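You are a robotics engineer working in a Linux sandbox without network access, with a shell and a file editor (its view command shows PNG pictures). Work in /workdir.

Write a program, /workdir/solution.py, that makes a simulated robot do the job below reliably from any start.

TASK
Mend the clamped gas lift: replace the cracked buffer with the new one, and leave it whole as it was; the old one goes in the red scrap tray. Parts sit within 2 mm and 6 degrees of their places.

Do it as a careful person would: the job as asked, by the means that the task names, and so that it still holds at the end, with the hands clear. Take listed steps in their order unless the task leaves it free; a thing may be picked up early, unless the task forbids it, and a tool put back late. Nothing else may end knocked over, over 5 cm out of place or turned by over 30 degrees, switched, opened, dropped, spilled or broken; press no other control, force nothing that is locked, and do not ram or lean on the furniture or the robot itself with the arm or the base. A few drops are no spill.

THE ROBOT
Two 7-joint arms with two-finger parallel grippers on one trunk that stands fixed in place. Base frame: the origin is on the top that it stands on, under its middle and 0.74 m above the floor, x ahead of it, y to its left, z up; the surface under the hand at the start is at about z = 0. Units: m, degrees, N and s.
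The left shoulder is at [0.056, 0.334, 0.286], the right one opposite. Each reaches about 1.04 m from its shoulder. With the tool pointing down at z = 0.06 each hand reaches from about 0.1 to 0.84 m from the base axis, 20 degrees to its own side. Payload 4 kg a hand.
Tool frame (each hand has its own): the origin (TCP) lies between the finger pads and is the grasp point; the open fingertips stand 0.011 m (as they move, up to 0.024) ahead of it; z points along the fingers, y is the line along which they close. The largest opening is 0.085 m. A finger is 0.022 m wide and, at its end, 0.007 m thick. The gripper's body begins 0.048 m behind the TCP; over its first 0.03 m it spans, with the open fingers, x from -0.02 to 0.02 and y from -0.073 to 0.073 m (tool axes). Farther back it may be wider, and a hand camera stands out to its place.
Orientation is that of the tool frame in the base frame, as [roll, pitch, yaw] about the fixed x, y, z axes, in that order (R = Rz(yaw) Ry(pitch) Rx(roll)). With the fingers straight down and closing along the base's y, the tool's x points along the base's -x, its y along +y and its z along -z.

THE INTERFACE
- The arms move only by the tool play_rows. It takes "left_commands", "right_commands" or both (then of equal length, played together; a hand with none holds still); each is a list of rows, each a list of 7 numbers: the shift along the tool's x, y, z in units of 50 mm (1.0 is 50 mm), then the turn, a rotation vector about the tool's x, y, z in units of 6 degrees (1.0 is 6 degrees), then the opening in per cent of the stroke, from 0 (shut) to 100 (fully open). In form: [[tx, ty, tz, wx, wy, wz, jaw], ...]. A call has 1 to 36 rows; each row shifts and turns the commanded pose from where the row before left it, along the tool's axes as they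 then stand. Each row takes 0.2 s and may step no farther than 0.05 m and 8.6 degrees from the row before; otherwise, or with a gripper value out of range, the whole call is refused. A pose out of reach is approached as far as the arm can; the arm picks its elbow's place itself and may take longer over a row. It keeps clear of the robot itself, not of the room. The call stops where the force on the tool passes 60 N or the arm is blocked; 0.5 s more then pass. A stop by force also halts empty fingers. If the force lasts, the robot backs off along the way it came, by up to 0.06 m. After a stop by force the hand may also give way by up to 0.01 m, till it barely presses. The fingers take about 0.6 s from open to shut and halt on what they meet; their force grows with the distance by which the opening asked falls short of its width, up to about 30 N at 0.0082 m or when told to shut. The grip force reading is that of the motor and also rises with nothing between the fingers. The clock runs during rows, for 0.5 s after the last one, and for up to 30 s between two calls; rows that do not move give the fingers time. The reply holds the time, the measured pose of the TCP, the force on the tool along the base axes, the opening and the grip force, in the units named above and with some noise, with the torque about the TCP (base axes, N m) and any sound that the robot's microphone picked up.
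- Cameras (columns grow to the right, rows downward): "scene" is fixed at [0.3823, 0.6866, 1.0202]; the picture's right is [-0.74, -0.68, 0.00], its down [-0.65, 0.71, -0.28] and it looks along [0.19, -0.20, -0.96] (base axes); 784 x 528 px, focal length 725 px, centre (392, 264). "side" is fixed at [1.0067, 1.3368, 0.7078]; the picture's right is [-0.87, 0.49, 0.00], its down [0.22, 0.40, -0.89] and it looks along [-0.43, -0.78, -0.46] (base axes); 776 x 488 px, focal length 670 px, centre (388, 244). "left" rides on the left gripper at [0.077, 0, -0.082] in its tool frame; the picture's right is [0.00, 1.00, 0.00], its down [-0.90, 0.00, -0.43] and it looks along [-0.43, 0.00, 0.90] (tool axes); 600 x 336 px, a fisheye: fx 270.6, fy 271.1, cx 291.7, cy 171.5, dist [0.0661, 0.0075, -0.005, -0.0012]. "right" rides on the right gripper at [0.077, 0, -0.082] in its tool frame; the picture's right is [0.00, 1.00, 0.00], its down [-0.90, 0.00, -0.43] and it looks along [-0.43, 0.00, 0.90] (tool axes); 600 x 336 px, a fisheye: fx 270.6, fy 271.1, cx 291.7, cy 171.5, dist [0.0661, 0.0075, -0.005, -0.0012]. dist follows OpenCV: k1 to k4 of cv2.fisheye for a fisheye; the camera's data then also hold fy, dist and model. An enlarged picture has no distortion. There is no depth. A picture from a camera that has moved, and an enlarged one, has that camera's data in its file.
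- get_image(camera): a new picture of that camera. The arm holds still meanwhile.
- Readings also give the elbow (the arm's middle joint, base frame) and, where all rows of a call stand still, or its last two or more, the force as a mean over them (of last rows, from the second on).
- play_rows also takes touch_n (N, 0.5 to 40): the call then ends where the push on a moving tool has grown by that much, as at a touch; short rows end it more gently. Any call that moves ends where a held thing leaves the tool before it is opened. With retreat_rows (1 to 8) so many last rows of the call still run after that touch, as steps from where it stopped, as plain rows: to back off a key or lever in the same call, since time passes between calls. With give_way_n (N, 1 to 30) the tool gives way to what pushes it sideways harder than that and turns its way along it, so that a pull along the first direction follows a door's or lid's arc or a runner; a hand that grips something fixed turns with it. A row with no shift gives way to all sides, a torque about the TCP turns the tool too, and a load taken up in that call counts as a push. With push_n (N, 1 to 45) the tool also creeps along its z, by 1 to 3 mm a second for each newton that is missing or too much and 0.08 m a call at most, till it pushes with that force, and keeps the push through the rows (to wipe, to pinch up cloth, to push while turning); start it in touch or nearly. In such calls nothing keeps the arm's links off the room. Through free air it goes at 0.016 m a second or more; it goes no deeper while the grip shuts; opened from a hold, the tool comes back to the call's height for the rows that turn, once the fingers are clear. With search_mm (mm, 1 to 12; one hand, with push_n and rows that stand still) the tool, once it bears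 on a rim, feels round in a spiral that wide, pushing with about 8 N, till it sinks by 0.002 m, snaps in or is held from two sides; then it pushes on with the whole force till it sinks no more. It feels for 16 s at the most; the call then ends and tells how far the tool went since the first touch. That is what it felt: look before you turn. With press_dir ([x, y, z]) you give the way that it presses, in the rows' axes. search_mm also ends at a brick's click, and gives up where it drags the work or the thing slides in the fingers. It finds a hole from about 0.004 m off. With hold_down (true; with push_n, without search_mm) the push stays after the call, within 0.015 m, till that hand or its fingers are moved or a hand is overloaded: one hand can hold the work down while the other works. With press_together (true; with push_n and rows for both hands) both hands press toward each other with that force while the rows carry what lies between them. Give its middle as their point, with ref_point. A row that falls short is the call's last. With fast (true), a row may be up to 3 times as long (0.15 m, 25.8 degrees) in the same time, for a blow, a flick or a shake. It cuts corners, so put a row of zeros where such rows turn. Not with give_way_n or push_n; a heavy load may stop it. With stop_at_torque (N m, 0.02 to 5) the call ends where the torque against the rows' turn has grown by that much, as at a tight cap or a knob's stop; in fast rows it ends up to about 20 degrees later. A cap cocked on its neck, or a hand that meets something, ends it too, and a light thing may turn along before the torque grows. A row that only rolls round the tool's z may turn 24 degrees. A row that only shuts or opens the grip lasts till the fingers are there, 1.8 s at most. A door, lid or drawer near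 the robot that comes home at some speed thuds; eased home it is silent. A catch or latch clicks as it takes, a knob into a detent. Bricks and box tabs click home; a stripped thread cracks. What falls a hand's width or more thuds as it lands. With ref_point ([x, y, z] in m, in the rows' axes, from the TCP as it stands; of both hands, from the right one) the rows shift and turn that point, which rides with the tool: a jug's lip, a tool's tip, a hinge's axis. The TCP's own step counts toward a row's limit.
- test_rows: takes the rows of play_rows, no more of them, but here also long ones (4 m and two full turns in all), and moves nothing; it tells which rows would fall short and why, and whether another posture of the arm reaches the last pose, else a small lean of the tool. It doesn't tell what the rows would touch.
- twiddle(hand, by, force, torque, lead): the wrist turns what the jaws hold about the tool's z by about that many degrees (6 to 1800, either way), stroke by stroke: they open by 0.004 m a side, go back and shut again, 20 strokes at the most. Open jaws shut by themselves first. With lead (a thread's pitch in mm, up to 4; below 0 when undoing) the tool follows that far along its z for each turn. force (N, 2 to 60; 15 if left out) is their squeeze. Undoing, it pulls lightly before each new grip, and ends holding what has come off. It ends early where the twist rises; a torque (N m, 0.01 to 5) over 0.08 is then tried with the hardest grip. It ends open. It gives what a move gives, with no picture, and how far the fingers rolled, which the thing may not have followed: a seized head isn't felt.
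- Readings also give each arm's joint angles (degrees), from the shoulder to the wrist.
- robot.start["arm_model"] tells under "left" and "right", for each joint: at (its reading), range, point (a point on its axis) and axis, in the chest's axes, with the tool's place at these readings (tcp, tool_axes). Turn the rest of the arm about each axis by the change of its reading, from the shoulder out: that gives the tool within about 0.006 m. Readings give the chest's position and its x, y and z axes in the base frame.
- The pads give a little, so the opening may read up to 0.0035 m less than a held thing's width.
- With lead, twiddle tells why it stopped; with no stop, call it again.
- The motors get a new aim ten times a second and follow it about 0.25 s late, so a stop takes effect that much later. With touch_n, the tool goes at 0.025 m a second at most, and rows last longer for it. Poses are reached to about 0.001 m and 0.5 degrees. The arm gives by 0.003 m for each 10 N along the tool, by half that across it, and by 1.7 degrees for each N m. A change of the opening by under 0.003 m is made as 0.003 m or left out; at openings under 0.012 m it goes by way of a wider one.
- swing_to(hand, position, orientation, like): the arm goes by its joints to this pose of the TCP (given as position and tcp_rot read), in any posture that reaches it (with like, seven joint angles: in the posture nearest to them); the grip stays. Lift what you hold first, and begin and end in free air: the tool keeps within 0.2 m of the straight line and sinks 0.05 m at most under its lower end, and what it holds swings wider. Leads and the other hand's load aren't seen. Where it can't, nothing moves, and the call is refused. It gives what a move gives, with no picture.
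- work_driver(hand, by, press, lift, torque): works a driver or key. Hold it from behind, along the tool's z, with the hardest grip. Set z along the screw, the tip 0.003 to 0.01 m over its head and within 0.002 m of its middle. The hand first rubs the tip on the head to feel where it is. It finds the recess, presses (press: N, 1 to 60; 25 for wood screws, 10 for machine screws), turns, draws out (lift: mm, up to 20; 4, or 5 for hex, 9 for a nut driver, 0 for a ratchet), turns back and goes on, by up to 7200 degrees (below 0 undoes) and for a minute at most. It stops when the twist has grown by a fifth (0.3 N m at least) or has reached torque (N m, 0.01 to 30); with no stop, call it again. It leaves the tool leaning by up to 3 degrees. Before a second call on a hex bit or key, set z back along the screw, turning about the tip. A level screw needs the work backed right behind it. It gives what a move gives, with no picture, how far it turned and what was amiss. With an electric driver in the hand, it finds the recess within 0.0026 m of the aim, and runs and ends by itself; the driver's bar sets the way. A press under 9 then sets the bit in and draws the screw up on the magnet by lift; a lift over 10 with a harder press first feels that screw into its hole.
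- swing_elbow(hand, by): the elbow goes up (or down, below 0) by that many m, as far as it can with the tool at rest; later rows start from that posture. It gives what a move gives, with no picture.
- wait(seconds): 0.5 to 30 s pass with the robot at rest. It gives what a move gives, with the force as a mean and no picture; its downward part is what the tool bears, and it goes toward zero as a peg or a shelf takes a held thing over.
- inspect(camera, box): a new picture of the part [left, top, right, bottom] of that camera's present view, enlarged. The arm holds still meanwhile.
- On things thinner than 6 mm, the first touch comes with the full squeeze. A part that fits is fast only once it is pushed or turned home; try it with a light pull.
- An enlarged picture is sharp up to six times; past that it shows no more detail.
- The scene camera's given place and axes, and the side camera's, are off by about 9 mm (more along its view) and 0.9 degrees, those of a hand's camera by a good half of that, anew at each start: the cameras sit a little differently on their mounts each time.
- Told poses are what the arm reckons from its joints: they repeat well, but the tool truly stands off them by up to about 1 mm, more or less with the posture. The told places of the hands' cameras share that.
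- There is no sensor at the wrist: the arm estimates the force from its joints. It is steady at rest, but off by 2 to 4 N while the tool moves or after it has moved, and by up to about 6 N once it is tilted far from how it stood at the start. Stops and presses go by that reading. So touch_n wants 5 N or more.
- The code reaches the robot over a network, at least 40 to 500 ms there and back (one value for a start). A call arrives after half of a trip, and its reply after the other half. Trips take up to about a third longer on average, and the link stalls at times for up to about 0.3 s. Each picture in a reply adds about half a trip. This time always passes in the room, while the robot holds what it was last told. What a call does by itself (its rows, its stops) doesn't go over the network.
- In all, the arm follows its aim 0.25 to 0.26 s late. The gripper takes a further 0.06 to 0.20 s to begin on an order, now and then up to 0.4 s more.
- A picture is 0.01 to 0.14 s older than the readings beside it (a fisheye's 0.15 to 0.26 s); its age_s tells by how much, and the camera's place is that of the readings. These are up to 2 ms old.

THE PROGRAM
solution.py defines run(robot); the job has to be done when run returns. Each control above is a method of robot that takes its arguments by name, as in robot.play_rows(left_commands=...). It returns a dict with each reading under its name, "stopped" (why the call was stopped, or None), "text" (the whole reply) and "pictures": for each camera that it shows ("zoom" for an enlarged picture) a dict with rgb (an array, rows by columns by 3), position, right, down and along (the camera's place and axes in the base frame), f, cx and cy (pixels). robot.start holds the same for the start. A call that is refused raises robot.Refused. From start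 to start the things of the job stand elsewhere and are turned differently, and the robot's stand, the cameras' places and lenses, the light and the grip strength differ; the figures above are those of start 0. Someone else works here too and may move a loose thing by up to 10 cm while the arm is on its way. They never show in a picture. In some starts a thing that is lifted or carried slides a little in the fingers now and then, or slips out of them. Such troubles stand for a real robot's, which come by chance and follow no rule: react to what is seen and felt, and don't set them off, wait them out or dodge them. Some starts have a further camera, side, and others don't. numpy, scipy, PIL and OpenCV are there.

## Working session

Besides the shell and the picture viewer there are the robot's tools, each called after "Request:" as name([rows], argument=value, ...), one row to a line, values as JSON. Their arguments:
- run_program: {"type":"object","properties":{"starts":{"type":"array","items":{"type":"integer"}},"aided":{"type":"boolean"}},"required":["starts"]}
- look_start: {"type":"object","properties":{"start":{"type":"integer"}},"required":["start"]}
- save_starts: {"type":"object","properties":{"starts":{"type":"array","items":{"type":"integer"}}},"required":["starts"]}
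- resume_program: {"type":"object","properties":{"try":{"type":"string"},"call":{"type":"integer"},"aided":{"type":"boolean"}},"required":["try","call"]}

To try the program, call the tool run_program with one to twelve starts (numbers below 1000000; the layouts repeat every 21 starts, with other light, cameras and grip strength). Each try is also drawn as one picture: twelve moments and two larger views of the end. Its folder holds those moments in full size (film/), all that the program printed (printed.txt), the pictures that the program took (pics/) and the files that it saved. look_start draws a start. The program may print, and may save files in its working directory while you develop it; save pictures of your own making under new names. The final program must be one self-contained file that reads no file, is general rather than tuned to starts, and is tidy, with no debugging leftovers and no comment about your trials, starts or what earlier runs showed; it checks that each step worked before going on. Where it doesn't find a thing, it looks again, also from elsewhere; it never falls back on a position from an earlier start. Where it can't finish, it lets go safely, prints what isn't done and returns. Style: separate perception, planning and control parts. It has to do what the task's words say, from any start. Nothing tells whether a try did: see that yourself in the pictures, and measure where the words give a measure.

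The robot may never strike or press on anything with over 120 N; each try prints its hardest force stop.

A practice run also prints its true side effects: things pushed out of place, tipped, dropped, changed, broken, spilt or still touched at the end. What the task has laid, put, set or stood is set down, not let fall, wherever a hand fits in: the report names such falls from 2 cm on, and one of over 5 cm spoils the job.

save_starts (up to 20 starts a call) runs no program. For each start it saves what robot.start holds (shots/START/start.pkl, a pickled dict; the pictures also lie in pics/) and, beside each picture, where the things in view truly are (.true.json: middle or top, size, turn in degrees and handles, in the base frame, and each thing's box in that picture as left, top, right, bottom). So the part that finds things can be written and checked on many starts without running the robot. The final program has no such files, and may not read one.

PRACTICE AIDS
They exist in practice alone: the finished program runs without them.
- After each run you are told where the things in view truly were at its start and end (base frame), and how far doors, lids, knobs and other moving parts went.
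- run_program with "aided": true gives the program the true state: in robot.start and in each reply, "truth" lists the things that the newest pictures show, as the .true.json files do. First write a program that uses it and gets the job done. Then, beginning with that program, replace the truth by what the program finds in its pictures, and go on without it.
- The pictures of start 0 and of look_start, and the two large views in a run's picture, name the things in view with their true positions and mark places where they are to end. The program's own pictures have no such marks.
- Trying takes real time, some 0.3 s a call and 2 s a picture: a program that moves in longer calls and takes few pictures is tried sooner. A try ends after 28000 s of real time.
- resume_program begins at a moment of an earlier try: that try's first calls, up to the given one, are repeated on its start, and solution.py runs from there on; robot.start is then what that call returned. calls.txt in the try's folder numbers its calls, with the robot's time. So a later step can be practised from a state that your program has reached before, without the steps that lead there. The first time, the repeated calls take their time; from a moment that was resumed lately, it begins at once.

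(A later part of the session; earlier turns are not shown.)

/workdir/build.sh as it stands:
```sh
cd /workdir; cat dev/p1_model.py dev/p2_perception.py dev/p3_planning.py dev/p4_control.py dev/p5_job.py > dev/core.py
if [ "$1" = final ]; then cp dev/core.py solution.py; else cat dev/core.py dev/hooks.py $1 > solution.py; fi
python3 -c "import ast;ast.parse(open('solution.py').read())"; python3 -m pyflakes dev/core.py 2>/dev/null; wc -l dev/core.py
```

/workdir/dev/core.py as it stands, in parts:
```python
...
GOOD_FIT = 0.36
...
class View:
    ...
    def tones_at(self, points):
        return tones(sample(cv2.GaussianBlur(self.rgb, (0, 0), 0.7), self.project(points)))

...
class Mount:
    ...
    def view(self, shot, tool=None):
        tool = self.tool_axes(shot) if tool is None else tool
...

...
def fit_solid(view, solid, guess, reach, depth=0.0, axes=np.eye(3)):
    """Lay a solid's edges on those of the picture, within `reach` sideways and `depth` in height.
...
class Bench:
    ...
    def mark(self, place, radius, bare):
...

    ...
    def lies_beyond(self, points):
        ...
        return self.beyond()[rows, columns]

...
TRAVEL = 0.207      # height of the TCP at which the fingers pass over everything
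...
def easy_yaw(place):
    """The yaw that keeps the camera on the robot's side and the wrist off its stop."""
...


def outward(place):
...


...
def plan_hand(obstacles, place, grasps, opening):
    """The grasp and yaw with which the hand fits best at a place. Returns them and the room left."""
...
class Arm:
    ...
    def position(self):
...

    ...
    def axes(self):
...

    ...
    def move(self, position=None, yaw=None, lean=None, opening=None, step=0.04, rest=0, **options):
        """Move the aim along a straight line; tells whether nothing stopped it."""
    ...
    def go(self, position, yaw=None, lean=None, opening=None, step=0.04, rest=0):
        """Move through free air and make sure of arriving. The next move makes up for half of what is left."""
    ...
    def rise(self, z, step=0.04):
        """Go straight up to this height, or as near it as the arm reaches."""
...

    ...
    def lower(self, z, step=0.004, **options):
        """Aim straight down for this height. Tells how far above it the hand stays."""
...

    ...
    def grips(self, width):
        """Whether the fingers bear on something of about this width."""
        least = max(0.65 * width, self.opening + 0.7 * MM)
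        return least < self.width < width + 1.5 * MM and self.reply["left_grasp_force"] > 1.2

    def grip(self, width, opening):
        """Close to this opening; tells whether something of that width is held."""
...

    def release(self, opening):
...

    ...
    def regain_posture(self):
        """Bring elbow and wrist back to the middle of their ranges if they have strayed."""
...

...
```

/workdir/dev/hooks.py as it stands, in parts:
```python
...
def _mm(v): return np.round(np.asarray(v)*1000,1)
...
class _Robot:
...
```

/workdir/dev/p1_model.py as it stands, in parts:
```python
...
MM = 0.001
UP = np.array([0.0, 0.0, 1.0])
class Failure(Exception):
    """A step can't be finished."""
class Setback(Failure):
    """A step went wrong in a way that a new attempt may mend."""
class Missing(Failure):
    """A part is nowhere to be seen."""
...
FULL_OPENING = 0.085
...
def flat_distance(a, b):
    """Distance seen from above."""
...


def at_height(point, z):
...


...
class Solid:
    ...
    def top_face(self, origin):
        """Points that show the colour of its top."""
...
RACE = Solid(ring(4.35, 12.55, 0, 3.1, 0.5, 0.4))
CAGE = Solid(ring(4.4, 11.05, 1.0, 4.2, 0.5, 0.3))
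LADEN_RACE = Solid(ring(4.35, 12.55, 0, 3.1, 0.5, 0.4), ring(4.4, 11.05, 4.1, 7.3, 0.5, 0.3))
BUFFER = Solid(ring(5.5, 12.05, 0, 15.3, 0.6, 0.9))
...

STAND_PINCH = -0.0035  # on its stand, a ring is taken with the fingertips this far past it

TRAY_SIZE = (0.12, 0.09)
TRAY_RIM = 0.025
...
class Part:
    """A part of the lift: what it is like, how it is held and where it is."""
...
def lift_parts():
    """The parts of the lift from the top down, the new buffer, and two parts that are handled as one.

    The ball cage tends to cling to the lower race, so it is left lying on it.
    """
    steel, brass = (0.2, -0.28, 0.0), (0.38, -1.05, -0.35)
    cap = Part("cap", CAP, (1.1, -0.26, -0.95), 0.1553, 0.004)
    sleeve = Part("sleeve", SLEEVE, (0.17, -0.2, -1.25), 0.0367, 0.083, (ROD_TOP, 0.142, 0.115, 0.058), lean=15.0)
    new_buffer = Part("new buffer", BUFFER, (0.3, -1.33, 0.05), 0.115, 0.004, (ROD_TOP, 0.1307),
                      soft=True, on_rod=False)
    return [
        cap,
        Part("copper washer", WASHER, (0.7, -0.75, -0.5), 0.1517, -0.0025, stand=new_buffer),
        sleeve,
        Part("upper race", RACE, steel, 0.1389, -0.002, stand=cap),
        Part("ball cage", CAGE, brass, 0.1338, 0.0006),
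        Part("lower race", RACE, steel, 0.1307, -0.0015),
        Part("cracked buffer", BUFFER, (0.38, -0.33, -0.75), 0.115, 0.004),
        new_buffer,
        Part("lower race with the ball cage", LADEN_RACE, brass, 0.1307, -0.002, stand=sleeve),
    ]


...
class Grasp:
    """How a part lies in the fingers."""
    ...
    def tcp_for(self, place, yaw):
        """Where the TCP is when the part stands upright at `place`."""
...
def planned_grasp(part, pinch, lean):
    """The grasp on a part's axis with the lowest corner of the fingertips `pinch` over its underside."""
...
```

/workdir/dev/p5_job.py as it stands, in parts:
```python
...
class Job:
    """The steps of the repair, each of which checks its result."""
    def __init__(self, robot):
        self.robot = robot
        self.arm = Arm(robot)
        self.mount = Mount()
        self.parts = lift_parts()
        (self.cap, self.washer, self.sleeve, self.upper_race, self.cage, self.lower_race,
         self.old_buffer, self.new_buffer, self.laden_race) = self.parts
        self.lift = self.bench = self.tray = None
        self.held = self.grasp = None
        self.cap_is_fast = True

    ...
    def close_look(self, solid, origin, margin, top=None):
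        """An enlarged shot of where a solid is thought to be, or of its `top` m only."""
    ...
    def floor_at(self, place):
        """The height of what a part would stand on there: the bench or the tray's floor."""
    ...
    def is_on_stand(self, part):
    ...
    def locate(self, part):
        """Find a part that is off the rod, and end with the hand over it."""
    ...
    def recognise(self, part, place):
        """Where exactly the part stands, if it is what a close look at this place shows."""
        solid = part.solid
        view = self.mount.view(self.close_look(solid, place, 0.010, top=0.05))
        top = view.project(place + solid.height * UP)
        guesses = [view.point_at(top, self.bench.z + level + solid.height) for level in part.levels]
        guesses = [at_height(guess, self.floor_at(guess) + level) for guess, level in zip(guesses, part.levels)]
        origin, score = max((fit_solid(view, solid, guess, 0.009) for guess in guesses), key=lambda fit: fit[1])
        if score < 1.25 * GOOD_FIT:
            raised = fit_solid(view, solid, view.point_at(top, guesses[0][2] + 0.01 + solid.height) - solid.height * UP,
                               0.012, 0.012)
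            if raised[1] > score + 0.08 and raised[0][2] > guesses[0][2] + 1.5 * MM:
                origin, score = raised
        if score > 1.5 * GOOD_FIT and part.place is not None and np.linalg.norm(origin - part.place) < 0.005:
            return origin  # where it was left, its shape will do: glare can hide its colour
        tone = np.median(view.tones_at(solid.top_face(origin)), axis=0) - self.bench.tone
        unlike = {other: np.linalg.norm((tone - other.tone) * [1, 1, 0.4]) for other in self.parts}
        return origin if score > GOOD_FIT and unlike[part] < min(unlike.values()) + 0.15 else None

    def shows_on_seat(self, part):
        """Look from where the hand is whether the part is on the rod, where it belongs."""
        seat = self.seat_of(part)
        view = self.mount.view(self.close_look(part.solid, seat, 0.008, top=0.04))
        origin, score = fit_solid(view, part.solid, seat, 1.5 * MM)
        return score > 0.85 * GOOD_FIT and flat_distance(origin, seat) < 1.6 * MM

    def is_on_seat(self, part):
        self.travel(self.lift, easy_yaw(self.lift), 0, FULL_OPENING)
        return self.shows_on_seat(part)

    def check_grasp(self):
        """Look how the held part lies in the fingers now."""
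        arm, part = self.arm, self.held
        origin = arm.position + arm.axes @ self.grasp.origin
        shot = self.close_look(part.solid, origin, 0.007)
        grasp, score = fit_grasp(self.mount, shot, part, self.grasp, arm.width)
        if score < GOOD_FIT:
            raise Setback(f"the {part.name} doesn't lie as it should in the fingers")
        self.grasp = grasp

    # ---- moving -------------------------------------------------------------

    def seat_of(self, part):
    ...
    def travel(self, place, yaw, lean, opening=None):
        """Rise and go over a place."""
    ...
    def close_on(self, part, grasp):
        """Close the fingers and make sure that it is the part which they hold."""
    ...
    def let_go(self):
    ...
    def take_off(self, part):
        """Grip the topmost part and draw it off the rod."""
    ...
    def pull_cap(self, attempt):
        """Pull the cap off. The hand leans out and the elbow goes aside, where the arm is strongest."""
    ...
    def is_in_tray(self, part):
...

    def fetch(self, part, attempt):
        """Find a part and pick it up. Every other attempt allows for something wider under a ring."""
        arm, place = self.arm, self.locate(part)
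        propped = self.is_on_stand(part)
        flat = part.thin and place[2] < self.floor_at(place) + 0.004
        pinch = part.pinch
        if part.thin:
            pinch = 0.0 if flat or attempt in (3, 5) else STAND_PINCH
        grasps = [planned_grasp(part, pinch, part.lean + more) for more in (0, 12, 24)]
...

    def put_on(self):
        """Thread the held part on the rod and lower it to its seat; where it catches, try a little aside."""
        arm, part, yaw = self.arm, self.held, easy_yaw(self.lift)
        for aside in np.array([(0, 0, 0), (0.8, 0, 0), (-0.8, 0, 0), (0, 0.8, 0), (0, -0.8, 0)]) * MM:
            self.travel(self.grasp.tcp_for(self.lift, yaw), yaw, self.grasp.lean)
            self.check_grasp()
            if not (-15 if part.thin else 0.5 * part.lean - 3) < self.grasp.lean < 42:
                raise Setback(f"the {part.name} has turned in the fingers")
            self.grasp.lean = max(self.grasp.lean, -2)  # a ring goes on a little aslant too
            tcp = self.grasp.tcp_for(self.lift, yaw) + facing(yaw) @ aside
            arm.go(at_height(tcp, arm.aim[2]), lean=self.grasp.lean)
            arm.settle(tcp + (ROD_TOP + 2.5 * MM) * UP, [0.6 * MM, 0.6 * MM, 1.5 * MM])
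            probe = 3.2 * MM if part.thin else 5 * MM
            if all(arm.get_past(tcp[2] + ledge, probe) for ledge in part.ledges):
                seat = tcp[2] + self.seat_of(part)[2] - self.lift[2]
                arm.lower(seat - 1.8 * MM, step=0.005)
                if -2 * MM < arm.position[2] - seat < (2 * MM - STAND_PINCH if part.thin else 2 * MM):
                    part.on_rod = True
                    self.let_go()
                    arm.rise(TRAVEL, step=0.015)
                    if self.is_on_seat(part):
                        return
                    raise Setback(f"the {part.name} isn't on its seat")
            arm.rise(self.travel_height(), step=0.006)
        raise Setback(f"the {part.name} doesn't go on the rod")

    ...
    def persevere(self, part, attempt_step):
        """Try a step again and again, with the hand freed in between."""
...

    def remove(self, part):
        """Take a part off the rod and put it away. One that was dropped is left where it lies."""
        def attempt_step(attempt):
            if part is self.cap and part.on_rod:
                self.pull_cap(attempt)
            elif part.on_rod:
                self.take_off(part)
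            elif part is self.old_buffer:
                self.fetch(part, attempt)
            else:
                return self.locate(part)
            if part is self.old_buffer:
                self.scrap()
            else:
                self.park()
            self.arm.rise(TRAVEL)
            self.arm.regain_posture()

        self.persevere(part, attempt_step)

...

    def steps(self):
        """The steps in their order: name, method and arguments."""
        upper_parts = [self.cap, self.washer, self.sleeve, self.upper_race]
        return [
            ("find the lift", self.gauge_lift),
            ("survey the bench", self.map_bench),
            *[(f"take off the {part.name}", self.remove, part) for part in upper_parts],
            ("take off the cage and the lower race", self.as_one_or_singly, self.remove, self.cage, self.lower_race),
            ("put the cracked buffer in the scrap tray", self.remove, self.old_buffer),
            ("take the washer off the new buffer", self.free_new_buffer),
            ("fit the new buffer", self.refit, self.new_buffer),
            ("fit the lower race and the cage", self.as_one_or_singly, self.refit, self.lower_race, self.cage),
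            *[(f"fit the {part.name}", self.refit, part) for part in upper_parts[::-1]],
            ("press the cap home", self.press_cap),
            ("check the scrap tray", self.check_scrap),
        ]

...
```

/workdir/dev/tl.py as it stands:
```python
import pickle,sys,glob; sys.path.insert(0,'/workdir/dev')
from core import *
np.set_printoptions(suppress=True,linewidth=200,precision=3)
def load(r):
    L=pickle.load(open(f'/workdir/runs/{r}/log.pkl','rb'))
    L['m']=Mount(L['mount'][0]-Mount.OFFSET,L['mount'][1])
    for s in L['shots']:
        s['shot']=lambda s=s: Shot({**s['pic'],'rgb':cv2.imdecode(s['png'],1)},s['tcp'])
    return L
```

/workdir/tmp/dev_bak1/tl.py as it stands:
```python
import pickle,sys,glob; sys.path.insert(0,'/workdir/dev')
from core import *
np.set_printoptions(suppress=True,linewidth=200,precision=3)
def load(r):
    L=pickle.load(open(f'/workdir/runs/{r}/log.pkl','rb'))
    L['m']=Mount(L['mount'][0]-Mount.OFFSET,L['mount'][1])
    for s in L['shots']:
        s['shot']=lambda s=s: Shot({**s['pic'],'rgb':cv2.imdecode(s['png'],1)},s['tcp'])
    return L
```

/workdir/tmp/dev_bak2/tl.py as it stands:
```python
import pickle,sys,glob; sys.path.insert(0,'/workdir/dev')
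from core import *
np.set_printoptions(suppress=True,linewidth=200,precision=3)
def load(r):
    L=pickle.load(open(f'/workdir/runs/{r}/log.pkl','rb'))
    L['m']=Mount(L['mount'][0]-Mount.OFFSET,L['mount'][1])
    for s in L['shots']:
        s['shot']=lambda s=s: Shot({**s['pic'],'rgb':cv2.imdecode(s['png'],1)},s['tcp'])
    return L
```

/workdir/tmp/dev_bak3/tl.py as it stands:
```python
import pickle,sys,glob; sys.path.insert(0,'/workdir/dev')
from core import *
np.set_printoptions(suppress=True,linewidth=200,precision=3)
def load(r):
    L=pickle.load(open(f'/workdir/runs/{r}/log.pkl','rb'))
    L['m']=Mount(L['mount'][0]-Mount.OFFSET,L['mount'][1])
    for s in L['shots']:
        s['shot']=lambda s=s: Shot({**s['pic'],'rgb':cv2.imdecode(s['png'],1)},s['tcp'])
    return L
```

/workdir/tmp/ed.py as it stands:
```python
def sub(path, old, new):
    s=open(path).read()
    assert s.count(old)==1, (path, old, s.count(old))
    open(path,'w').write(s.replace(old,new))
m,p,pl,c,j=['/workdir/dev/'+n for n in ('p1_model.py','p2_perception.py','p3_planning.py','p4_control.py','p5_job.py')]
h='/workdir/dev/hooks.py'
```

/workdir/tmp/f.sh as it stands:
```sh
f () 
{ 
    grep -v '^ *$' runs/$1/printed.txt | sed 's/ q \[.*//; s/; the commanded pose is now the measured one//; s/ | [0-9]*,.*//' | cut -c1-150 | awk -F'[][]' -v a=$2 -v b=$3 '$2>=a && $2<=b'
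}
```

View /workdir/tmp/a.png

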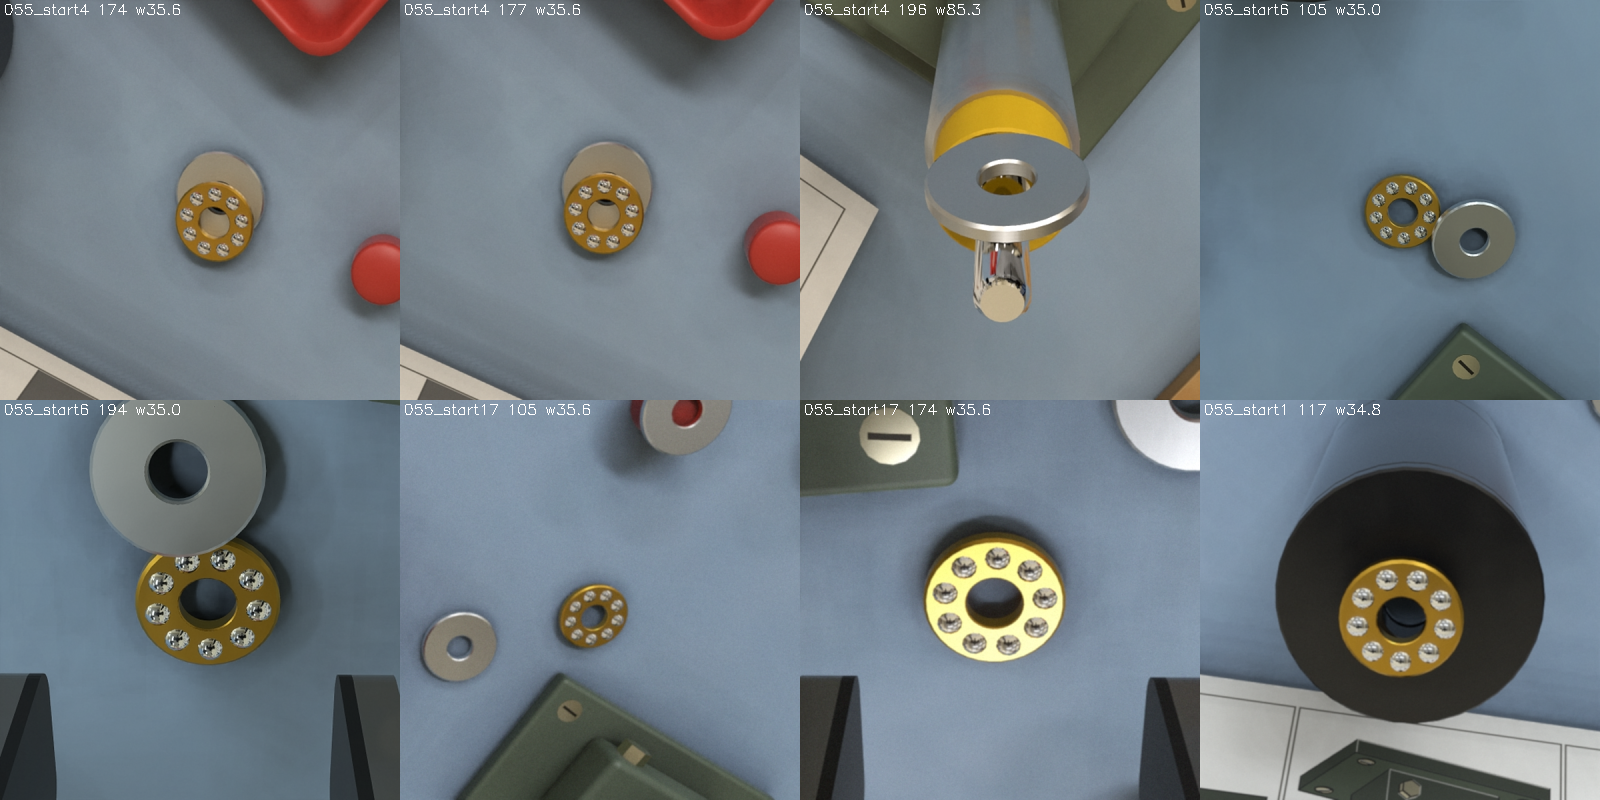

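```bash
cd /workdir/dev; cat > t9.py <<'E'
from tl import *
import re,os
for r in sorted(glob.glob('/workdir/runs/055_*')+glob.glob('/workdir/runs/049_*')):
    if not os.path.exists(r+'/log.pkl'): continue
    name=r.split('/')[-1]; L=load(name); out=[]
    seen={int(m[1]):np.array([float(x) for x in m[2].split()])*MM for m in re.finditer(r'\[(\d+)\]   seen lower race with the ball cage \[[^]]*\] -> \[([^]]*)\]',open(r+'/printed.txt').read())}
    for s in [s for s in L['shots'] if s['n'] in seen and 'close_look' in s['why']][:4]:
        v=L['m'].view(s['shot']()); o=seen[s['n']]
        a=fit_solid(v,LADEN_RACE,o,2*MM); b=fit_solid(v,CAGE,o+1.5*MM*UP,2*MM,3*MM)
        T=[np.array(t['centre']) for t in s['truth'] if 'race' in t['name']]; C=[np.array(t['centre']) for t in s['truth'] if 'cage' in t['name']]
        d=min([flat_distance(t,C[0]) for t in T],default=1) if C else -1
        out.append('%d: %.2f/%.2f=%.2f off %.0f'%(s['n'],a[1],b[1],a[1]/b[1],d*1000))
    print(name,out)
E
python3 t9.py
```

```text
049_start0 ['164: 0.67/0.71=0.94 off 0', '167: 0.65/0.73=0.90 off 0']
049_start13 ['168: 0.72/0.69=1.05 off 0', '171: 0.74/0.71=1.04 off 0']
049_start16 ['170: 0.76/0.73=1.04 off 0', '173: 0.76/0.73=1.04 off 0']
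049_start17 ['187: 0.70/0.71=1.00 off 0', '190: 0.70/0.72=0.98 off 0', '200: 0.60/0.70=0.86 off 1', '203: 0.60/0.72=0.84 off 1']
049_start18 ['175: 0.73/0.70=1.04 off 0', '178: 0.73/0.72=1.01 off 0']
049_start19 ['165: 0.63/0.73=0.86 off 1', '168: 0.62/0.74=0.84 off 1']
049_start2 ['164: 0.64/0.72=0.89 off 1', '167: 0.62/0.75=0.82 off 1']
049_start3 ['164: 0.75/0.72=1.04 off 0', '167: 0.75/0.74=1.02 off 0']
049_start5 ['164: 0.67/0.72=0.93 off 0', '167: 0.65/0.75=0.87 off 0']
049_start6 []
049_start7 ['164: 0.74/0.71=1.04 off 1', '167: 0.75/0.74=1.01 off 1']
055_start1 ['117: 0.44/0.72=0.61 off 65', '191: 0.45/0.72=0.62 off 65', '194: 0.38/0.71=0.53 off 65', '202: 0.44/0.71=0.62 off 65']
055_start15 ['178: 0.72/0.73=0.98 off 0', '181: 0.71/0.73=0.96 off 0', '195: 0.64/0.74=0.86 off 0', '198: 0.63/0.72=0.88 off 0']
055_start17 ['105: 0.53/0.69=0.77 off 44', '108: 0.53/0.71=0.74 off 44', '171: 0.53/0.71=0.75 off 44', '178: 0.53/0.71=0.74 off 44']
055_start4 ['157: 0.71/0.72=0.99 off 0', '160: 0.71/0.74=0.95 off 0', '174: 0.49/0.68=0.72 off 7', '177: 0.49/0.70=0.70 off 7']
055_start5 ['171: 0.72/0.72=0.99 off 0', '174: 0.72/0.75=0.96 off 0', '188: 0.54/0.73=0.75 off 55', '191: 0.53/0.73=0.72 off 55']
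055_start6 ['105: 0.50/0.70=0.71 off 21', '191: 0.50/0.70=0.72 off 21', '198: 0.50/0.71=0.70 off 21', '205: 0.50/0.71=0.71 off 21']
```

```bash
cd /workdir; grep -h 'seen new buffer' runs/031_start6/printed.txt | cut -c1-110; grep -h 'seen cap' runs/031_start18/printed.txt | cut -c1-110; echo; grep -H -B3 'left the fingers' runs/0[234]*/printed.txt | grep -E 'grip (cap|sleeve|new|cracked)' | cut -c1-120; echo; for r in runs/0[2-5]*_start*; do n=$(grep -c 'left the tool' $r/printed.txt); c=$(grep -o 'calls [0-9]*' $r/printed.txt | head -1 | cut -c7-); [ -n "$c" ] && echo -n "${r#runs/}:$n/$c "; done | sed 's/_start/s/g'; cd dev; python3 t7.py 055_start1:47,48,51 055_start6:143,152,153 >/dev/null
```

```text
[147]   seen new buffer [643.8 654.1   0.1] -> [645.2 654.    0.1] [0.7] [0.32, -1.37, 0.06] | 643,654:1.20 57
[150]   seen new buffer [645.2 654.    0.1] -> [645.2 653.5   0.1] [0.67] [0.32, -1.38, 0.02] | yaw -98 lean 0
[158]   seen new buffer [645.2 654.    0.1] -> None [0.01, 0.01] [-0.0, -0.01, -0.03] | 665,598:1.21 577,378:0
[159]   seen new buffer [665.8 598.1   0.1] -> [666.6 597.7   0.1] [0.69] [0.32, -1.41, 0.06] | yaw -98 lean 0
[162]   seen new buffer [666.6 597.7   0.1] -> [666.6 597.8   0.1] [0.7] [0.32, -1.36, 0.11] | 665,596:1.14 57
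[165]   seen new buffer [666.6 597.8   0.1] -> [666.5 597.5   0.1] [0.67] [0.32, -1.43, -0.01] | yaw -14 lean 
[353]   seen cap [603.8 398.1   0.4] -> None [0.03, 0.03] [-0.01, -0.0, 0.0] | 549,430:1.12 613,522:0.55 579,4
[354]   seen cap [549.8 430.1   0.4] -> [548.9 430.2   0.4] [0.75] [1.05, -0.22, -1.07] | yaw -19 lean 0 room 
[357]   seen cap [548.9 430.2   0.4] -> [549.3 430.    0.4] [0.66] [0.95, -0.18, -0.91] | 547,430:1.18 581,452
[360]   seen cap [549.3 430.    0.4] -> [549.7 430.    0.4] [0.61] [0.8, -0.14, -0.74] | yaw -116 lean 0 room 

runs/020_start0/printed.txt-[137] grip new buffer w 22.0 g 3.2 z 26.8 settle 

020s0:0/309 022s0:0/361 022s1:0/77 022s2:0/378 025s1:0/39 025s3:1/329 025s4:0/215 025s5:2/344 025s6:3/373 025s7:0/299 030s1:3/399 030s4:1/307 030s5:0/186 030s7:1/319 030s8:2/315 030s9:0/318 031s10:2/328 031s11:3/345 031s12:2/365 031s13:1/359 031s14:0/313 031s15:0/235 031s16:0/132 031s17:1/300 031s18:5/394 031s19:5/331 031s5:0/154 031s6:1/354 048s15:1/246 048s16:0/281 048s18:0/284 048s5:0/282 048s6:0/291 048s7:0/279 049s0:0/300 049s13:0/297 049s15:1/299 049s16:0/303 049s17:1/333 049s18:0/308 049s19:0/296 049s2:0/297 049s3:0/293 049s5:0/316 049s6:0/162 049s7:0/295 055s1:2/255 055s15:1/328 055s17:0/211 055s4:1/248 055s5:0/192 055s6:1/231 
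```

```bash
cd /workdir; . tmp/f.sh; f 031_start6 149 158;  f 031_start18 336 353; grep -h 'grip new buffer' runs/0[345]*/printed.txt | awk '{print $5}' | sort -n | tr '\n' ' '; echo; grep -H 'left the tool' -B4 runs/03*/printed.txt | grep 'grip ' | awk '{print $3,$4}' | sort | uniq -c; f 055_start1 36 42; f 025_start1 25 45;  f 030_start1 30 50
```

```text
[150]   seen new buffer [645.2 654.    0.1] -> [645.2 653.5   0.1] [0.67] [0.32, -1.38, 0.02] | yaw -98 lean 0 room 9
[154] SETBACK in close_on : the fingers didn't close on the new buffer p [645.3 653.8  28.8] aim [645.2 653.5  28.2] w 0.0338
[154] RECOVER new buffer
[158]   seen new buffer [645.2 654.    0.1] -> None [0.01, 0.01] [-0.0, -0.01, -0.03]
[337] grip copper washer w 27.6 ask 24.2 g 18.7 z 23.6 settle 
[341]   grasp [ 0.1  0.  22.1] -> [ 0.8  0.  23.5] lean 0.0->0.0 score 0.68 w 27.6
[345]   ledge True -3.3 F [1.3, -1.3, 0.4] settle [ 0.4  0.5 -0. ]/2
[346]   seated dz [ 0.   0.1 -0.4] F [-0.5, -1.9, 2.7]
[350]   seat copper washer True [0.  0.1] 0.63
[353]   seen cap [603.8 398.1   0.4] -> None [0.03, 0.03] [-0.01, -0.0, 0.0]
w w w w w w w w w w w w w w w w w w w w w w w w w w w w w w w w w w w w w w w w 
      5 ball cage
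     15 copper washer
      3 lower race
      2 upper race
[37]    ! swing_to p [703.1 510.1 286.1] F [0.8, 1.6, -0.1] w 0.0177
[42]    ! play_rows stopped in row 4 (left hand): the held thing left the tool p [573.4 545.6  45.6] F [0.2, 1.4, 2.7] w 0.0
[42] SETBACK in move : it left the fingers p [573.4 545.6  45.6] aim [573.4 545.6  45.6] w 0.0
[42] RECOVER cap
[27] tray (array([468.1, 404.4,   0.2]), 110) buffer [616.1 450.4   0.2] tone [-0.13, 0.13, 5.14]
[29]    ! swing_to stopped (left hand): the force on the tool passed its limit at 60 N (the readings are from after the stop); th p [674.6 472.1 164.4
[29] SETBACK in pull_cap : the arm was stopped while changing its posture p [674.6 472.1 164.4] aim [674.6 472.1 164.4] w 0.0281
[29] RECOVER cap
[32]   seat cap True [0.5 0. ] 0.57
[34]    ! swing_to p [698.9 512.4 222.1] F [1.6, 3.2, 0.0] w 0.0284
[37] grip cap w 17.7 g 36.3 z 182.1 settle [ 0.2  0.1 -0.5]/2
[38]    ! play_rows heard: pop p [699.6 512.1 226.7] F [0.6, 3.7, -0.7] w 0.0177
[39]    ! swing_to p [699.3 511.6 227.3] F [2.5, 4.3, -0.2] w 0.0177
[39] RECOVER cap
[30]    ! swing_to p [702.6 510.2 264.7] F [1.9, 4.2, -0.6] w 0.0275
[33] grip cap w 17.7 ask 0.0 g 36.5 z 183.4 settle [ 0.2 -0.5 -0.4]/2
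[34]    ! play_rows heard: pop p [702.7 510.2 228.5] F [0.9, 2.8, 0.4] w 0.0177
[37]    ! swing_to p [702.9 510.4 285.9] F [2.0, 1.6, 0.5] w 0.0177
[44]   set [568.1 536.2   0.3] yaw -105 lean 12 room 12
[49] grip copper washer w 27.5 ask 26.0 g 17.8 z 173.5 settle [ 0.1 -0.7 -0. ]/2
```

```bash
cd /workdir; for r in runs/0[345]*; do grep -B1 'grip new buffer' $r/printed.txt | tr '\n' ' ' | sed -E "s/.*(yaw [-0-9]+ lean [0-9]+).*grip new buffer w ([0-9.]+).* g ([0-9.]+) z ([0-9.]+).*/${r#runs/} \1 w\2 g\3\n/" ; done | grep yaw | sed 's/_start/s/; s/lean /l/; s/yaw /y/' | sort -k4 | tr '\n' ';'; echo; for r in runs/0[45]*; do grep -h 'grip cap' $r/printed.txt | awk '{printf "%s/",$5}'; echo -n ' '; done
```

```text
031s11 y-77 l0 w17.2 g41.6;055s1 y-10 l0 w17.7 g36.9;030s1 y-71 l0 w17.7 g37.0;030s4 y-93 l0 w17.9 g42.4;055s4 y-48 l12 w17.9 g43.1;049s17 y-101 l0 w18.0 g35.6;055s17 y-101 l0 w18.0 g35.6;031s17 y-101 l0 w18.0 g35.9;031s14 y-53 l0 w18.0 g41.6;031s6 y-14 l0 w18.2 g30.3;048s6 y-98 l0 w18.2 g31.2;030s8 y-77 l0 w18.4 g34.1;049s7 y-1 l0 w18.4 g40.8;031s12 y-104 l0 w18.5 g39.3;055s6 y2 l0 w18.6 g30.7;048s7 y-31 l0 w18.7 g40.6;049s2 y-77 l0 w18.7 g43.0;049s3 y-4 l0 w18.8 g40.1;031s13 y-116 l0 w18.9 g25.2;030s7 y-76 l0 w19.0 g41.1;049s16 y3 l0 w19.1 g22.0;049s5 y-228 l0 w19.2 g31.4;055s5 y-228 l0 w19.2 g31.8;048s18 y-46 l0 w19.2 g31.9;048s5 y-228 l0 w19.2 g31.9;031s18 y-46 l0 w19.2 g32.3;049s18 y-46 l0 w19.2 g32.5;031s19 y-94 l0 w19.2 g39.0;049s15 y-3 l0 w19.2 g39.0;049s19 y-4 l0 w19.2 g39.0;055s15 y-3 l0 w19.2 g39.3;031s10 y-114 l0 w19.4 g29.1;049s13 y-146 l0 w19.6 g24.7;049s0 y-27 l0 w19.6 g29.7;030s9 y1 l0 w19.6 g30.5;048s15 y-258 l0 w19.6 g38.4;031s15 y-258 l0 w19.6 g38.7;048s16 y3 l0 w19.7 g21.9;
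        17.8/ 17.7/18.0/ 17.6/18.1/ 17.6/18.0/ 17.5/17.5/ 17.7/17.7/ 17.7/17.7/ 17.7/17.7/ 17.8/ 17.7/18.0/ 17.6/18.0/ 17.6/18.1/ 17.6/17.6/ 17.6/17.6/ 17.7/18.1/ 17.6/ 17.5/ 17.7/17.7/      17.7/ 17.8/18.1/ 17.6/ 17.7/ 17.6/ 17.5/ 
```

```bash
cd /workdir; cat > dev/x1.py <<'E'

def run(robot):
    robot=_Robot(robot)
    job=Job(robot); arm=job.arm
    ASK=0.0; STEP=0.04
    arm.opening=0.0341
    def tr(tag):
        r=robot.get_image(camera='left'); T=[t for t in r['truth'] if 'new buffer' in t['name']]
        print(tag,'t',arm.reply.get('clock'),'p',_mm(arm.position),'w',arm.width,'g',arm.reply['left_grasp_force'],[(t['name'][:4],_mm(np.array(t['centre'])-arm.position).tolist(),t.get('yaw'),t.get('tilt')) for t in T])
        return r
    try:
        tr('before')
        arm.grip(0.0241,ASK); tr('grip')
        arm.rise(arm.aim[2]+0.02,step=0.006); r=tr('up')
        import PIL.Image as I; I.fromarray(job.close_look(BUFFER,arm.position-0.025*UP,0.01).picture['rgb']).save('grip.png')
        low=arm.aim.copy(); a=at_height(low,TRAVEL); b=a+[-0.1,-0.2,0]
        for k in range(6):
            arm.move(a,step=STEP); arm.move(b,step=STEP); tr('there')
            arm.move(a,step=STEP); arm.move(low,step=STEP); tr('back')
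    except Setback: tr('lost')
    print(' '*2500)
E
sh build.sh dev/x1.py
```

```text
1475 dev/core.py
```

Request:
resume_program(try="055_start6", call=145, aided=true)

```text
start 6: the program ran to its end; ended at 339 s after 43 calls; force stops 0; side effects: gl stop is still touched; picture: runs/056_start6/film.png
truly, at the start (base frame, m): new buffer middle [0.645, 0.654, 0.008], turned 101.0 degrees; outer sleeve middle [0.708, 0.508, 0.094], turned -135.0 degrees; copper washer middle [0.708, 0.508, 0.153], turned -135.0 degrees; retaining cap middle [0.708, 0.508, 0.163], turned -135.0 degrees; scrap tray top [0.474, 0.346, 0.004], turned -135.0 degrees; red scrap tray middle [0.474, 0.346, 0.013], turned -135.0 degrees
truly, at the end (base frame, m): new buffer middle [0.645, 0.654, 0.032], turned 104.0 degrees; bearing race middle [0.621, 0.503, 0.004], turned 163.0 degrees; ball cage middle [0.611, 0.484, 0.003], turned 156.0 degrees; bearing race middle [0.607, 0.406, 0.016], turned 143.0 degrees; outer sleeve middle [0.514, 0.483, 0.058], turned -132.0 degrees; copper washer middle [0.538, 0.444, 0.001], turned 11.0 degrees; retaining cap middle [0.608, 0.406, 0.007], turned -128.0 degrees; cracked buffer middle [0.476, 0.345, 0.012], turned -163.0 degrees; scrap tray top [0.475, 0.346, 0.004], turned -135.0 degrees; red scrap tray middle [0.475, 0.346, 0.013], turned -135.0 degrees; leaflet middle [0.727, 0.286, 0.133], turned -132.0 degrees
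```

```bash
cd /workdir; r=$(ls -d runs/* | tail -1); echo $r; grep -v '^ *$' $r/printed.txt | cut -c1-200
```

```text
runs/056_start6
before t 283.9 p [645.4 653.5  27.3] w 0.0334 g 0.0 [('new ', [-0.4, 0.5, -19.3], 101.0, 0)]
grip t 286.9 p [645.6 653.5  28.1] w 0.0179 g 30.7 [('new ', [0.4, 0.5, -20.1], 103.0, 0)]
up t 288.8 p [645.4 653.8  48.1] w 0.0179 g 30.8 [('new ', [-0.4, 0.2, -20.1], 103.0, 0)]
there t 293.5 p [545.2 453.2 207.6] w 0.0179 g 30.7 [('new ', [0.8, 0.8, -17.6], 104.0, 0)]
back t 297.5 p [645.9 653.7  48.4] w 0.0179 g 30.8 [('new ', [-0.9, 0.3, -16.4], 104.0, 0)]
there t 301.6 p [545.5 453.2 207.4] w 0.0179 g 30.8 [('new ', [0.5, 0.8, -15.4], 104.0, 0)]
back t 305.8 p [644.9 653.6  47.3] w 0.0179 g 30.5 [('new ', [0.1, 0.4, -15.3], 104.0, 0)]
there t 309.7 p [544.7 452.6 207.1] w 0.0179 g 30.4 [('new ', [0.3, 1.4, -15.1], 104.0, 0)]
back t 313.7 p [645.9 653.9  49. ] w 0.0179 g 31.2 [('new ', [-0.9, 0.1, -17.0], 104.0, 0)]
there t 317.7 p [545.4 453.2 208. ] w 0.0179 g 30.1 [('new ', [0.6, 0.8, -15.0], 104.0, 0)]
back t 321.9 p [645.  653.3  47. ] w 0.0179 g 30.9 [('new ', [0.0, 0.7, -15.0], 104.0, 0)]
there t 325.7 p [545.2 453.6 207.6] w 0.0179 g 30.4 [('new ', [-0.2, 0.4, -14.6], 104.0, 0)]
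back t 329.8 p [645.4 652.9  47.4] w 0.0179 g 31.5 [('new ', [-0.4, 1.1, -15.4], 104.0, 0)]
there t 333.8 p [544.8 453.6 208. ] w 0.0179 g 30.6 [('new ', [0.2, 0.4, -16.0], 104.0, 0)]
back t 337.8 p [646.  653.4  48.6] w 0.0179 g 31.0 [('new ', [-1.0, 0.6, -16.6], 104.0, 0)]
```

```bash
cd /workdir; cat > dev/x1.py <<'E'

def run(robot):
    robot=_Robot(robot)
    job=Job(robot); arm=job.arm
    TURN=0; WAIT=0; STEP=0.04
    arm.opening=0.0351
    def tr(tag):
        r=robot.get_image(camera='left'); T=[t for t in r['truth'] if ('race' in t['name'] or 'cage' in t['name']) and t['centre'][2]>0.1]
        print(tag,'w',arm.width,[(t['name'][:4],_mm(np.array(t['centre'])-arm.position).tolist(),t.get('yaw'),t.get('tilt')) for t in T])
    try:
        arm.move(yaw=arm.yaw+TURN,rest=1+WAIT)
        arm.grip(0.0251,0.0208); tr('grip')
        arm.rise(TRAVEL,step=0.006); tr('up')
        a=arm.aim.copy(); b=np.array([0.5,0.35,TRAVEL]); y0=arm.yaw
        for k in range(15):
            arm.move(b,yaw=y0-20,step=STEP); arm.move(b-0.1*UP,step=STEP); arm.move(b,step=STEP); arm.move(a,yaw=y0,step=STEP)
            print('%.1f'%(arm.width*1000),end=' ')
        tr('end')
    except Setback: tr('lost')
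    print(' '*2500)
E
sh build.sh dev/x1.py; . tmp/f.sh; f 055_start1 94 101;  sed -n 96,102p runs/055_start1/calls.txt
```

```text
1475 dev/core.py
[94]   set [579.4 475.1  15. ] yaw -7 lean 0 room 12
[101] grip lower race with the ball cage w 24.8 ask 20.8 g 17.7 z 153.4 settle [-0.2 -0.3 -0.1]/4
96 168.5 s play_rows
97 170.7 s play_rows
98 172.3 s play_rows
99 173.4 s play_rows
100 174.6 s play_rows
101 176.9 s play_rows
102 179.3 s play_rows
```

Request:
resume_program(try="055_start1", call=100, aided=true)

```text
start 1: the program ran to its end; ended at 306 s after 67 calls; force stops 0; side effects: gl race0 is still touched; gl cage is still touched; picture: runs/057_start1/film.png
truly, at the start (base frame, m): new buffer middle [0.617, 0.452, 0.008], turned -166.0 degrees; outer sleeve middle [0.708, 0.508, 0.094], turned -135.0 degrees; copper washer middle [0.708, 0.508, 0.153], turned -135.0 degrees; retaining cap middle [0.708, 0.508, 0.163], turned -135.0 degrees; scrap tray top [0.47, 0.406, 0.004], turned 114.0 degrees; red scrap tray middle [0.47, 0.406, 0.013], turned 114.0 degrees
truly, at the end (base frame, m): new buffer middle [0.617, 0.452, 0.008], turned -166.0 degrees; bearing race middle [0.705, 0.509, 0.203], turned -119.0 degrees; ball cage middle [0.698, 0.509, 0.206], turned -119.0 degrees; bearing race middle [0.579, 0.476, 0.016], turned -121.0 degrees; outer sleeve middle [0.496, 0.266, 0.058], turned -159.0 degrees; copper washer middle [0.616, 0.453, 0.016], turned -152.0 degrees; retaining cap middle [0.58, 0.475, 0.007], turned 163.0 degrees; cracked buffer middle [0.708, 0.508, 0.123], turned -135.0 degrees; scrap tray top [0.47, 0.406, 0.004], turned 114.0 degrees; leaflet middle [0.684, 0.235, 0.133], turned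 -130.0 degrees; red scrap tray middle [0.47, 0.406, 0.013], turned 114.0 degrees
```

```bash
cd /workdir; r=$(ls -d runs/* | tail -1); echo $r; grep -v '^ *$' $r/printed.txt | cut -c1-200; sed -i 's/TURN=0;/TURN=-16;/' dev/x1.py; sh build.sh dev/x1.py
```

```text
runs/057_start1
grip w 0.0248 [('bear', [-0.4, 0.4, -19.7], -132.0, 2), ('ball', [-0.4, -0.6, -15.7], -132.0, 2)]
up w 0.0231 [('bear', [-1.1, 0.5, -19.7], -120.0, 3), ('ball', [-1.1, 0.5, -15.7], -129.0, 3)]
22.8 22.8 22.8 22.8 22.8 22.8 22.8 22.8 22.8 22.8 22.8 22.8 22.8 22.8 22.8 end w 0.0228 [('bear', [-4.1, 0.1, -3.3], -119.0, 12), ('ball', [-11.1, 0.1, -0.3], -119.0, 12)]
1475 dev/core.py
```

Request:
resume_program(try="055_start1", call=100, aided=true)

```text
start 1: the program ran to its end; ended at 280 s after 55 calls; force stops 0; side effects: none; picture: runs/058_start1/film.png
truly, at the start (base frame, m): new buffer middle [0.617, 0.452, 0.008], turned -166.0 degrees; outer sleeve middle [0.708, 0.508, 0.094], turned -135.0 degrees; copper washer middle [0.708, 0.508, 0.153], turned -135.0 degrees; retaining cap middle [0.708, 0.508, 0.163], turned -135.0 degrees; scrap tray top [0.47, 0.406, 0.004], turned 114.0 degrees; red scrap tray middle [0.47, 0.406, 0.013], turned 114.0 degrees
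truly, at the end (base frame, m): new buffer middle [0.62, 0.456, 0.008], turned -165.0 degrees; bearing race middle [0.607, 0.418, 0.002], turned 131.0 degrees; ball cage middle [0.552, 0.312, 0.003], turned 132.0 degrees; bearing race middle [0.579, 0.476, 0.016], turned -121.0 degrees; outer sleeve middle [0.496, 0.266, 0.058], turned -159.0 degrees; copper washer middle [0.621, 0.451, 0.016], turned -137.0 degrees; retaining cap middle [0.58, 0.475, 0.007], turned 163.0 degrees; cracked buffer middle [0.708, 0.508, 0.123], turned -135.0 degrees; scrap tray top [0.47, 0.406, 0.004], turned 114.0 degrees; leaflet middle [0.684, 0.235, 0.133], turned -130.0 degrees; red scrap tray middle [0.47, 0.406, 0.013], turned 114.0 degrees
```

```bash
cd /workdir; r=$(ls -d runs/* | tail -1); echo $r; grep -v '^ *$' $r/printed.txt | cut -c1-200
```

```text
runs/058_start1
grip w 0.0231 [('bear', [0.0, -0.4, -20.1], -135.0, 0), ('ball', [0.0, -0.4, -16.1], -135.0, 0)]
up w 0.0231 [('bear', [0.1, 0.1, -20.4], -135.0, 0), ('ball', [0.1, 0.1, -16.4], -135.0, 0)]
23.1 23.1 23.1 23.1 23.1 23.1 23.1 23.1 23.1 23.1 23.1 [53]    ! play_rows heard: thud stopped in row 5 (left hand): the held thing left the tool; the commanded pose is now the measured one p [619.7 4
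[53] SETBACK in move : it left the fingers p [619.7 441.7 206.9] aim [619.7 441.7 206.9] w 0.0207 q [  -4   40   14   67  -10   74 -131]
lost w 0.0207 []
```

```bash
cd /workdir/tmp; cat > e5.py <<'E'
from ed import *
# ---- model
sub(m,'''
STAND_PINCH = -0.0035  # on its stand, a ring is taken with the fingertips this far past it
''','''
STAND_PINCH = -0.005  # on its stand, a ring is taken with the fingertips this far past it
''')
sub(m,'''    """The parts of the lift from the top down, the new buffer, and two parts that are handled as one.

    The ball cage tends to cling to the lower race, so it is left lying on it.
    """''','''    """The parts of the lift from the top down, the new buffer, and two more ways to meet the ball cage.

    The cage tends to cling to the lower race, so the two are handled as one while they stay together.
    """''')
sub(m,'0.1517, -0.0025, stand=new_buffer)','0.1517, -0.004, stand=new_buffer)')
sub(m,'0.1389, -0.002, stand=cap)','0.1389, -0.0035, stand=cap)')
sub(m,'''        Part("ball cage", CAGE, brass, 0.1338, 0.0006),
        Part("lower race", RACE, steel, 0.1307, -0.0015),
''','''        Part("ball cage", CAGE, brass, 0.1338, 0.0006, stand=sleeve),
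        Part("lower race", RACE, steel, 0.1307, -0.0025, stand=sleeve),
''')
sub(m,'''brass, 0.1307, -0.002, stand=sleeve),
''','''brass, 0.1307, -0.0025, stand=sleeve),
        Part("ball cage without its race", CAGE, brass, 0.1307, 0.0006, stand=sleeve, on_rod=False),
''')
# ---- control
sub(c,'''        return least < self.width < width + 1.5 * MM and''','''        return least < self.width < width + 0.6 * MM and''')
# ---- job
sub(j,'''         self.old_buffer, self.new_buffer, self.laden_race) = self.parts''','''         self.old_buffer, self.new_buffer, self.laden_race, self.stray_cage) = self.parts''')
s=open(j).read()
a=s.index('        if score > 1.5 * GOOD_FIT and part.place is not None'); b=s.index('    def check_grasp(self)')
s=s[:a]+'''        tone = np.median(view.tones_at(solid.top_face(origin)), axis=0) - self.bench.tone
        unlike = {other: np.linalg.norm((tone - other.tone) * [1, 1, 0.4]) for other in self.parts}
        stayed = part.place is not None and np.linalg.norm(origin - part.place) < 0.005
        alike = unlike[part] < min(unlike.values()) + 0.15
        if score < GOOD_FIT or not (alike or stayed and score > 1.5 * GOOD_FIT):  # glare can hide the colour
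            return None
        if part is self.laden_race and score < 0.78 * fit_solid(view, CAGE, origin + 1.5 * MM * UP, 2 * MM, 3 * MM)[1]:
            self.stray_cage.place = origin
            raise Missing(f"the {self.cage.name} has left the {self.lower_race.name}")
        return origin

    def fits_on_seats(self, *parts):
        """Look from where the hand is, and score how well each part shows on the rod, where it belongs."""
        view = self.mount.view(self.close_look(parts[0].solid, self.seat_of(parts[0]), 0.008, top=0.04))
        fits = [fit_solid(view, part.solid, self.seat_of(part), 1.5 * MM) for part in parts]
        return [score if flat_distance(origin, self.lift) < 1.6 * MM else 0.0 for origin, score in fits]

    def uppermost(self, *parts):
        """The one of these parts that shows best on its seat, if any does. A slanting look tells heights apart."""
        self.travel(self.lift - 0.05 * outward(self.lift), easy_yaw(self.lift), 0, FULL_OPENING)
        scores = self.fits_on_seats(*parts)
        return parts[np.argmax(scores)] if max(scores) > SEATED_FIT else None

    def is_on_seat(self, part):
        return self.uppermost(part) is part

'''+s[b:]
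a=s.index('    def fetch(self, part, attempt)'); b=s.index('    def put_on(self)')
s=s[:a]+'''    def plan_fetch(self, part, pinch):
        """The grasp and yaw with which to pick a part up, and the obstacles there. Moves the sleeve if need be."""
        grasps = [planned_grasp(part, pinch, part.lean + more) for more in (0, 12, 24)]
        obstacles = self.obstacles(part, part.stand) if self.is_on_stand(part) else self.obstacles(part)
        for obstacles in (obstacles, obstacles[~self.bench.lies_beyond(obstacles)]):
            grasp, yaw, room = plan_hand(obstacles, part.place, grasps, part.opening)
            if room > -0.002:
                return grasp, yaw, obstacles
        sleeve = self.sleeve
        if part is not sleeve and sleeve.place is not None and flat_distance(sleeve.place, part.place) < 0.13:
            self.shift(sleeve, self.park_on_bench)
            raise Setback(f"the sleeve was in the way of the {part.name}")
        raise Failure(f"the hand can't get at the {part.name}")

    def fetch(self, part):
        """Find a part that is off the rod and pick it up."""
        arm, place = self.arm, self.locate(part)
        propped = self.is_on_stand(part)
        flat = part.thin and place[2] < self.floor_at(place) + 0.006
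        pinch = 0.0 if flat else STAND_PINCH if part.thin else part.pinch
        grasp, yaw, obstacles = self.plan_fetch(part, pinch)
        above = part.solid.height - pinch + 0.028
        self.travel(grasp.tcp_for(place, yaw), yaw, grasp.lean, part.opening)
        arm.go(grasp.tcp_for(place, yaw) + above * UP, rest=2)
        origin = self.recognise(part, place)
        if origin is None or abs(origin[2] - place[2]) > 0.008:
            raise Setback(f"the {part.name} isn't where it was")
        arm.go(grasp.tcp_for(origin, yaw) + (above - 0.005) * UP)
        self.reach_round(part, origin, grasp, yaw, flat)
        if flat and arm.width > 0.96 * part.width:  # held at its widest, a low ring has too little hold
            for other in (yaw - 22, yaw + 22):
                if fits(obstacles, grasp.tcp_for(origin, other), other, grasp.lean, part.opening):
                    self.let_go()
                    arm.go(grasp.tcp_for(origin, other) + 2 * MM * UP, other)
                    self.reach_round(part, origin, grasp, other, flat)
                    break
        part.place = None
        if not propped:
            self.bench.mark(origin, part.solid.radius + 0.004, bare=True)
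        arm.rise(arm.aim[2] + 0.02, step=0.006)

    def reach_round(self, part, origin, grasp, yaw, flat):
        """Lower the open fingers round a part, onto the bench if it lies flat there, and close them."""
        arm, tcp = self.arm, grasp.tcp_for(origin, yaw)
        arm.lower(tcp[2] - (5 * MM if flat else 0), step=0.005, touch_n=16)
        if arm.position[2] > tcp[2] + (MM if flat else 3 * MM - STAND_PINCH * part.thin):
            raise Setback(f"the fingers don't get down round the {part.name}")
        for _ in range(2 * part.thin):
            if arm.grip(part.width, part.squeeze) or arm.width < part.width:
                break
            arm.release(part.opening)  # it lies on something wider
            arm.go(arm.position + RACE.height * UP + 0.3 * MM * UP)
            origin = origin + flat * RACE.height * UP
        self.close_on(part, Grasp(arm.axes.T @ (origin - arm.position) * [1, 0, 1], grasp.lean))

'''+s[b:]
a=s.index('    def remove(self, part)'); b=s.index('    def steps(self)')
s=s[:a]+'''    def shift(self, part, put_away):
        """Take a part off the rod, or from where it lies, and put it away."""
        was_on_rod = part.on_rod

        def attempt_step(attempt):
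            if part.on_rod and part is self.cap:
                self.pull_cap(attempt)
            elif part.on_rod:
                self.take_off(part)
            elif was_on_rod and put_away == self.park:
                return self.locate(part)  # it was dropped, and may as well stay where it lies
            else:
                self.fetch(part)
            put_away()
            self.arm.rise(TRAVEL)
            self.arm.regain_posture()

        self.persevere(part, attempt_step)

    def refit(self, part):
        def attempt_step(_):
            if not part.on_rod:
                self.fetch(part)
                self.put_on()

        self.persevere(part, attempt_step)

    def find_bearing(self, buffer):
        """Look which of the lower race and the cage lie on this buffer, and return that as one part."""
        ways = (self.laden_race, self.lower_race, self.stray_cage)
        top = self.uppermost(*ways, buffer)
        if top is None:
            raise Failure("something lies askew on the rod")
        for part in ways:
            part.on_rod = part is top
        return None if top is buffer else top

    def remove_bearing(self):
        """Take off the lower race with the cage on it, and after a fall whichever of them is left."""
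        try:
            self.shift(self.laden_race, self.park)
        except Missing:
            self.laden_race.place = None
            left = self.find_bearing(self.old_buffer)
            if left is not None:
                self.shift(left, self.park_on_bench)

    def refit_bearing(self):
        """Fit the lower race and the cage: as one, or singly if they have come apart."""
        with suppress(Missing):
            self.refit(self.laden_race)
        self.laden_race.place = None
        if self.find_bearing(self.new_buffer) is self.laden_race:
            return
        if not self.lower_race.on_rod:
            self.shift(self.stray_cage, self.park_on_bench)  # it may lie on the race or in its way
            self.refit(self.lower_race)
        self.cage.on_rod, self.cage.place, self.stray_cage.place = False, self.stray_cage.place, None
        self.refit(self.cage)

    def free_new_buffer(self):
        """Move the washer from the new buffer onto the cracked one."""
        covered = self.is_on_stand(self.washer)
        if covered:
            self.locate(self.washer)
        if covered and self.is_on_stand(self.washer):
            self.washer.stand = self.old_buffer
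            self.shift(self.washer, self.park)

    def check_scrap(self):
        if not self.is_in_tray(self.old_buffer):
            self.shift(self.old_buffer, self.scrap)

'''+s[b:]
open(j,'w').write(s)
E
echo
```

```text
(no output)
```

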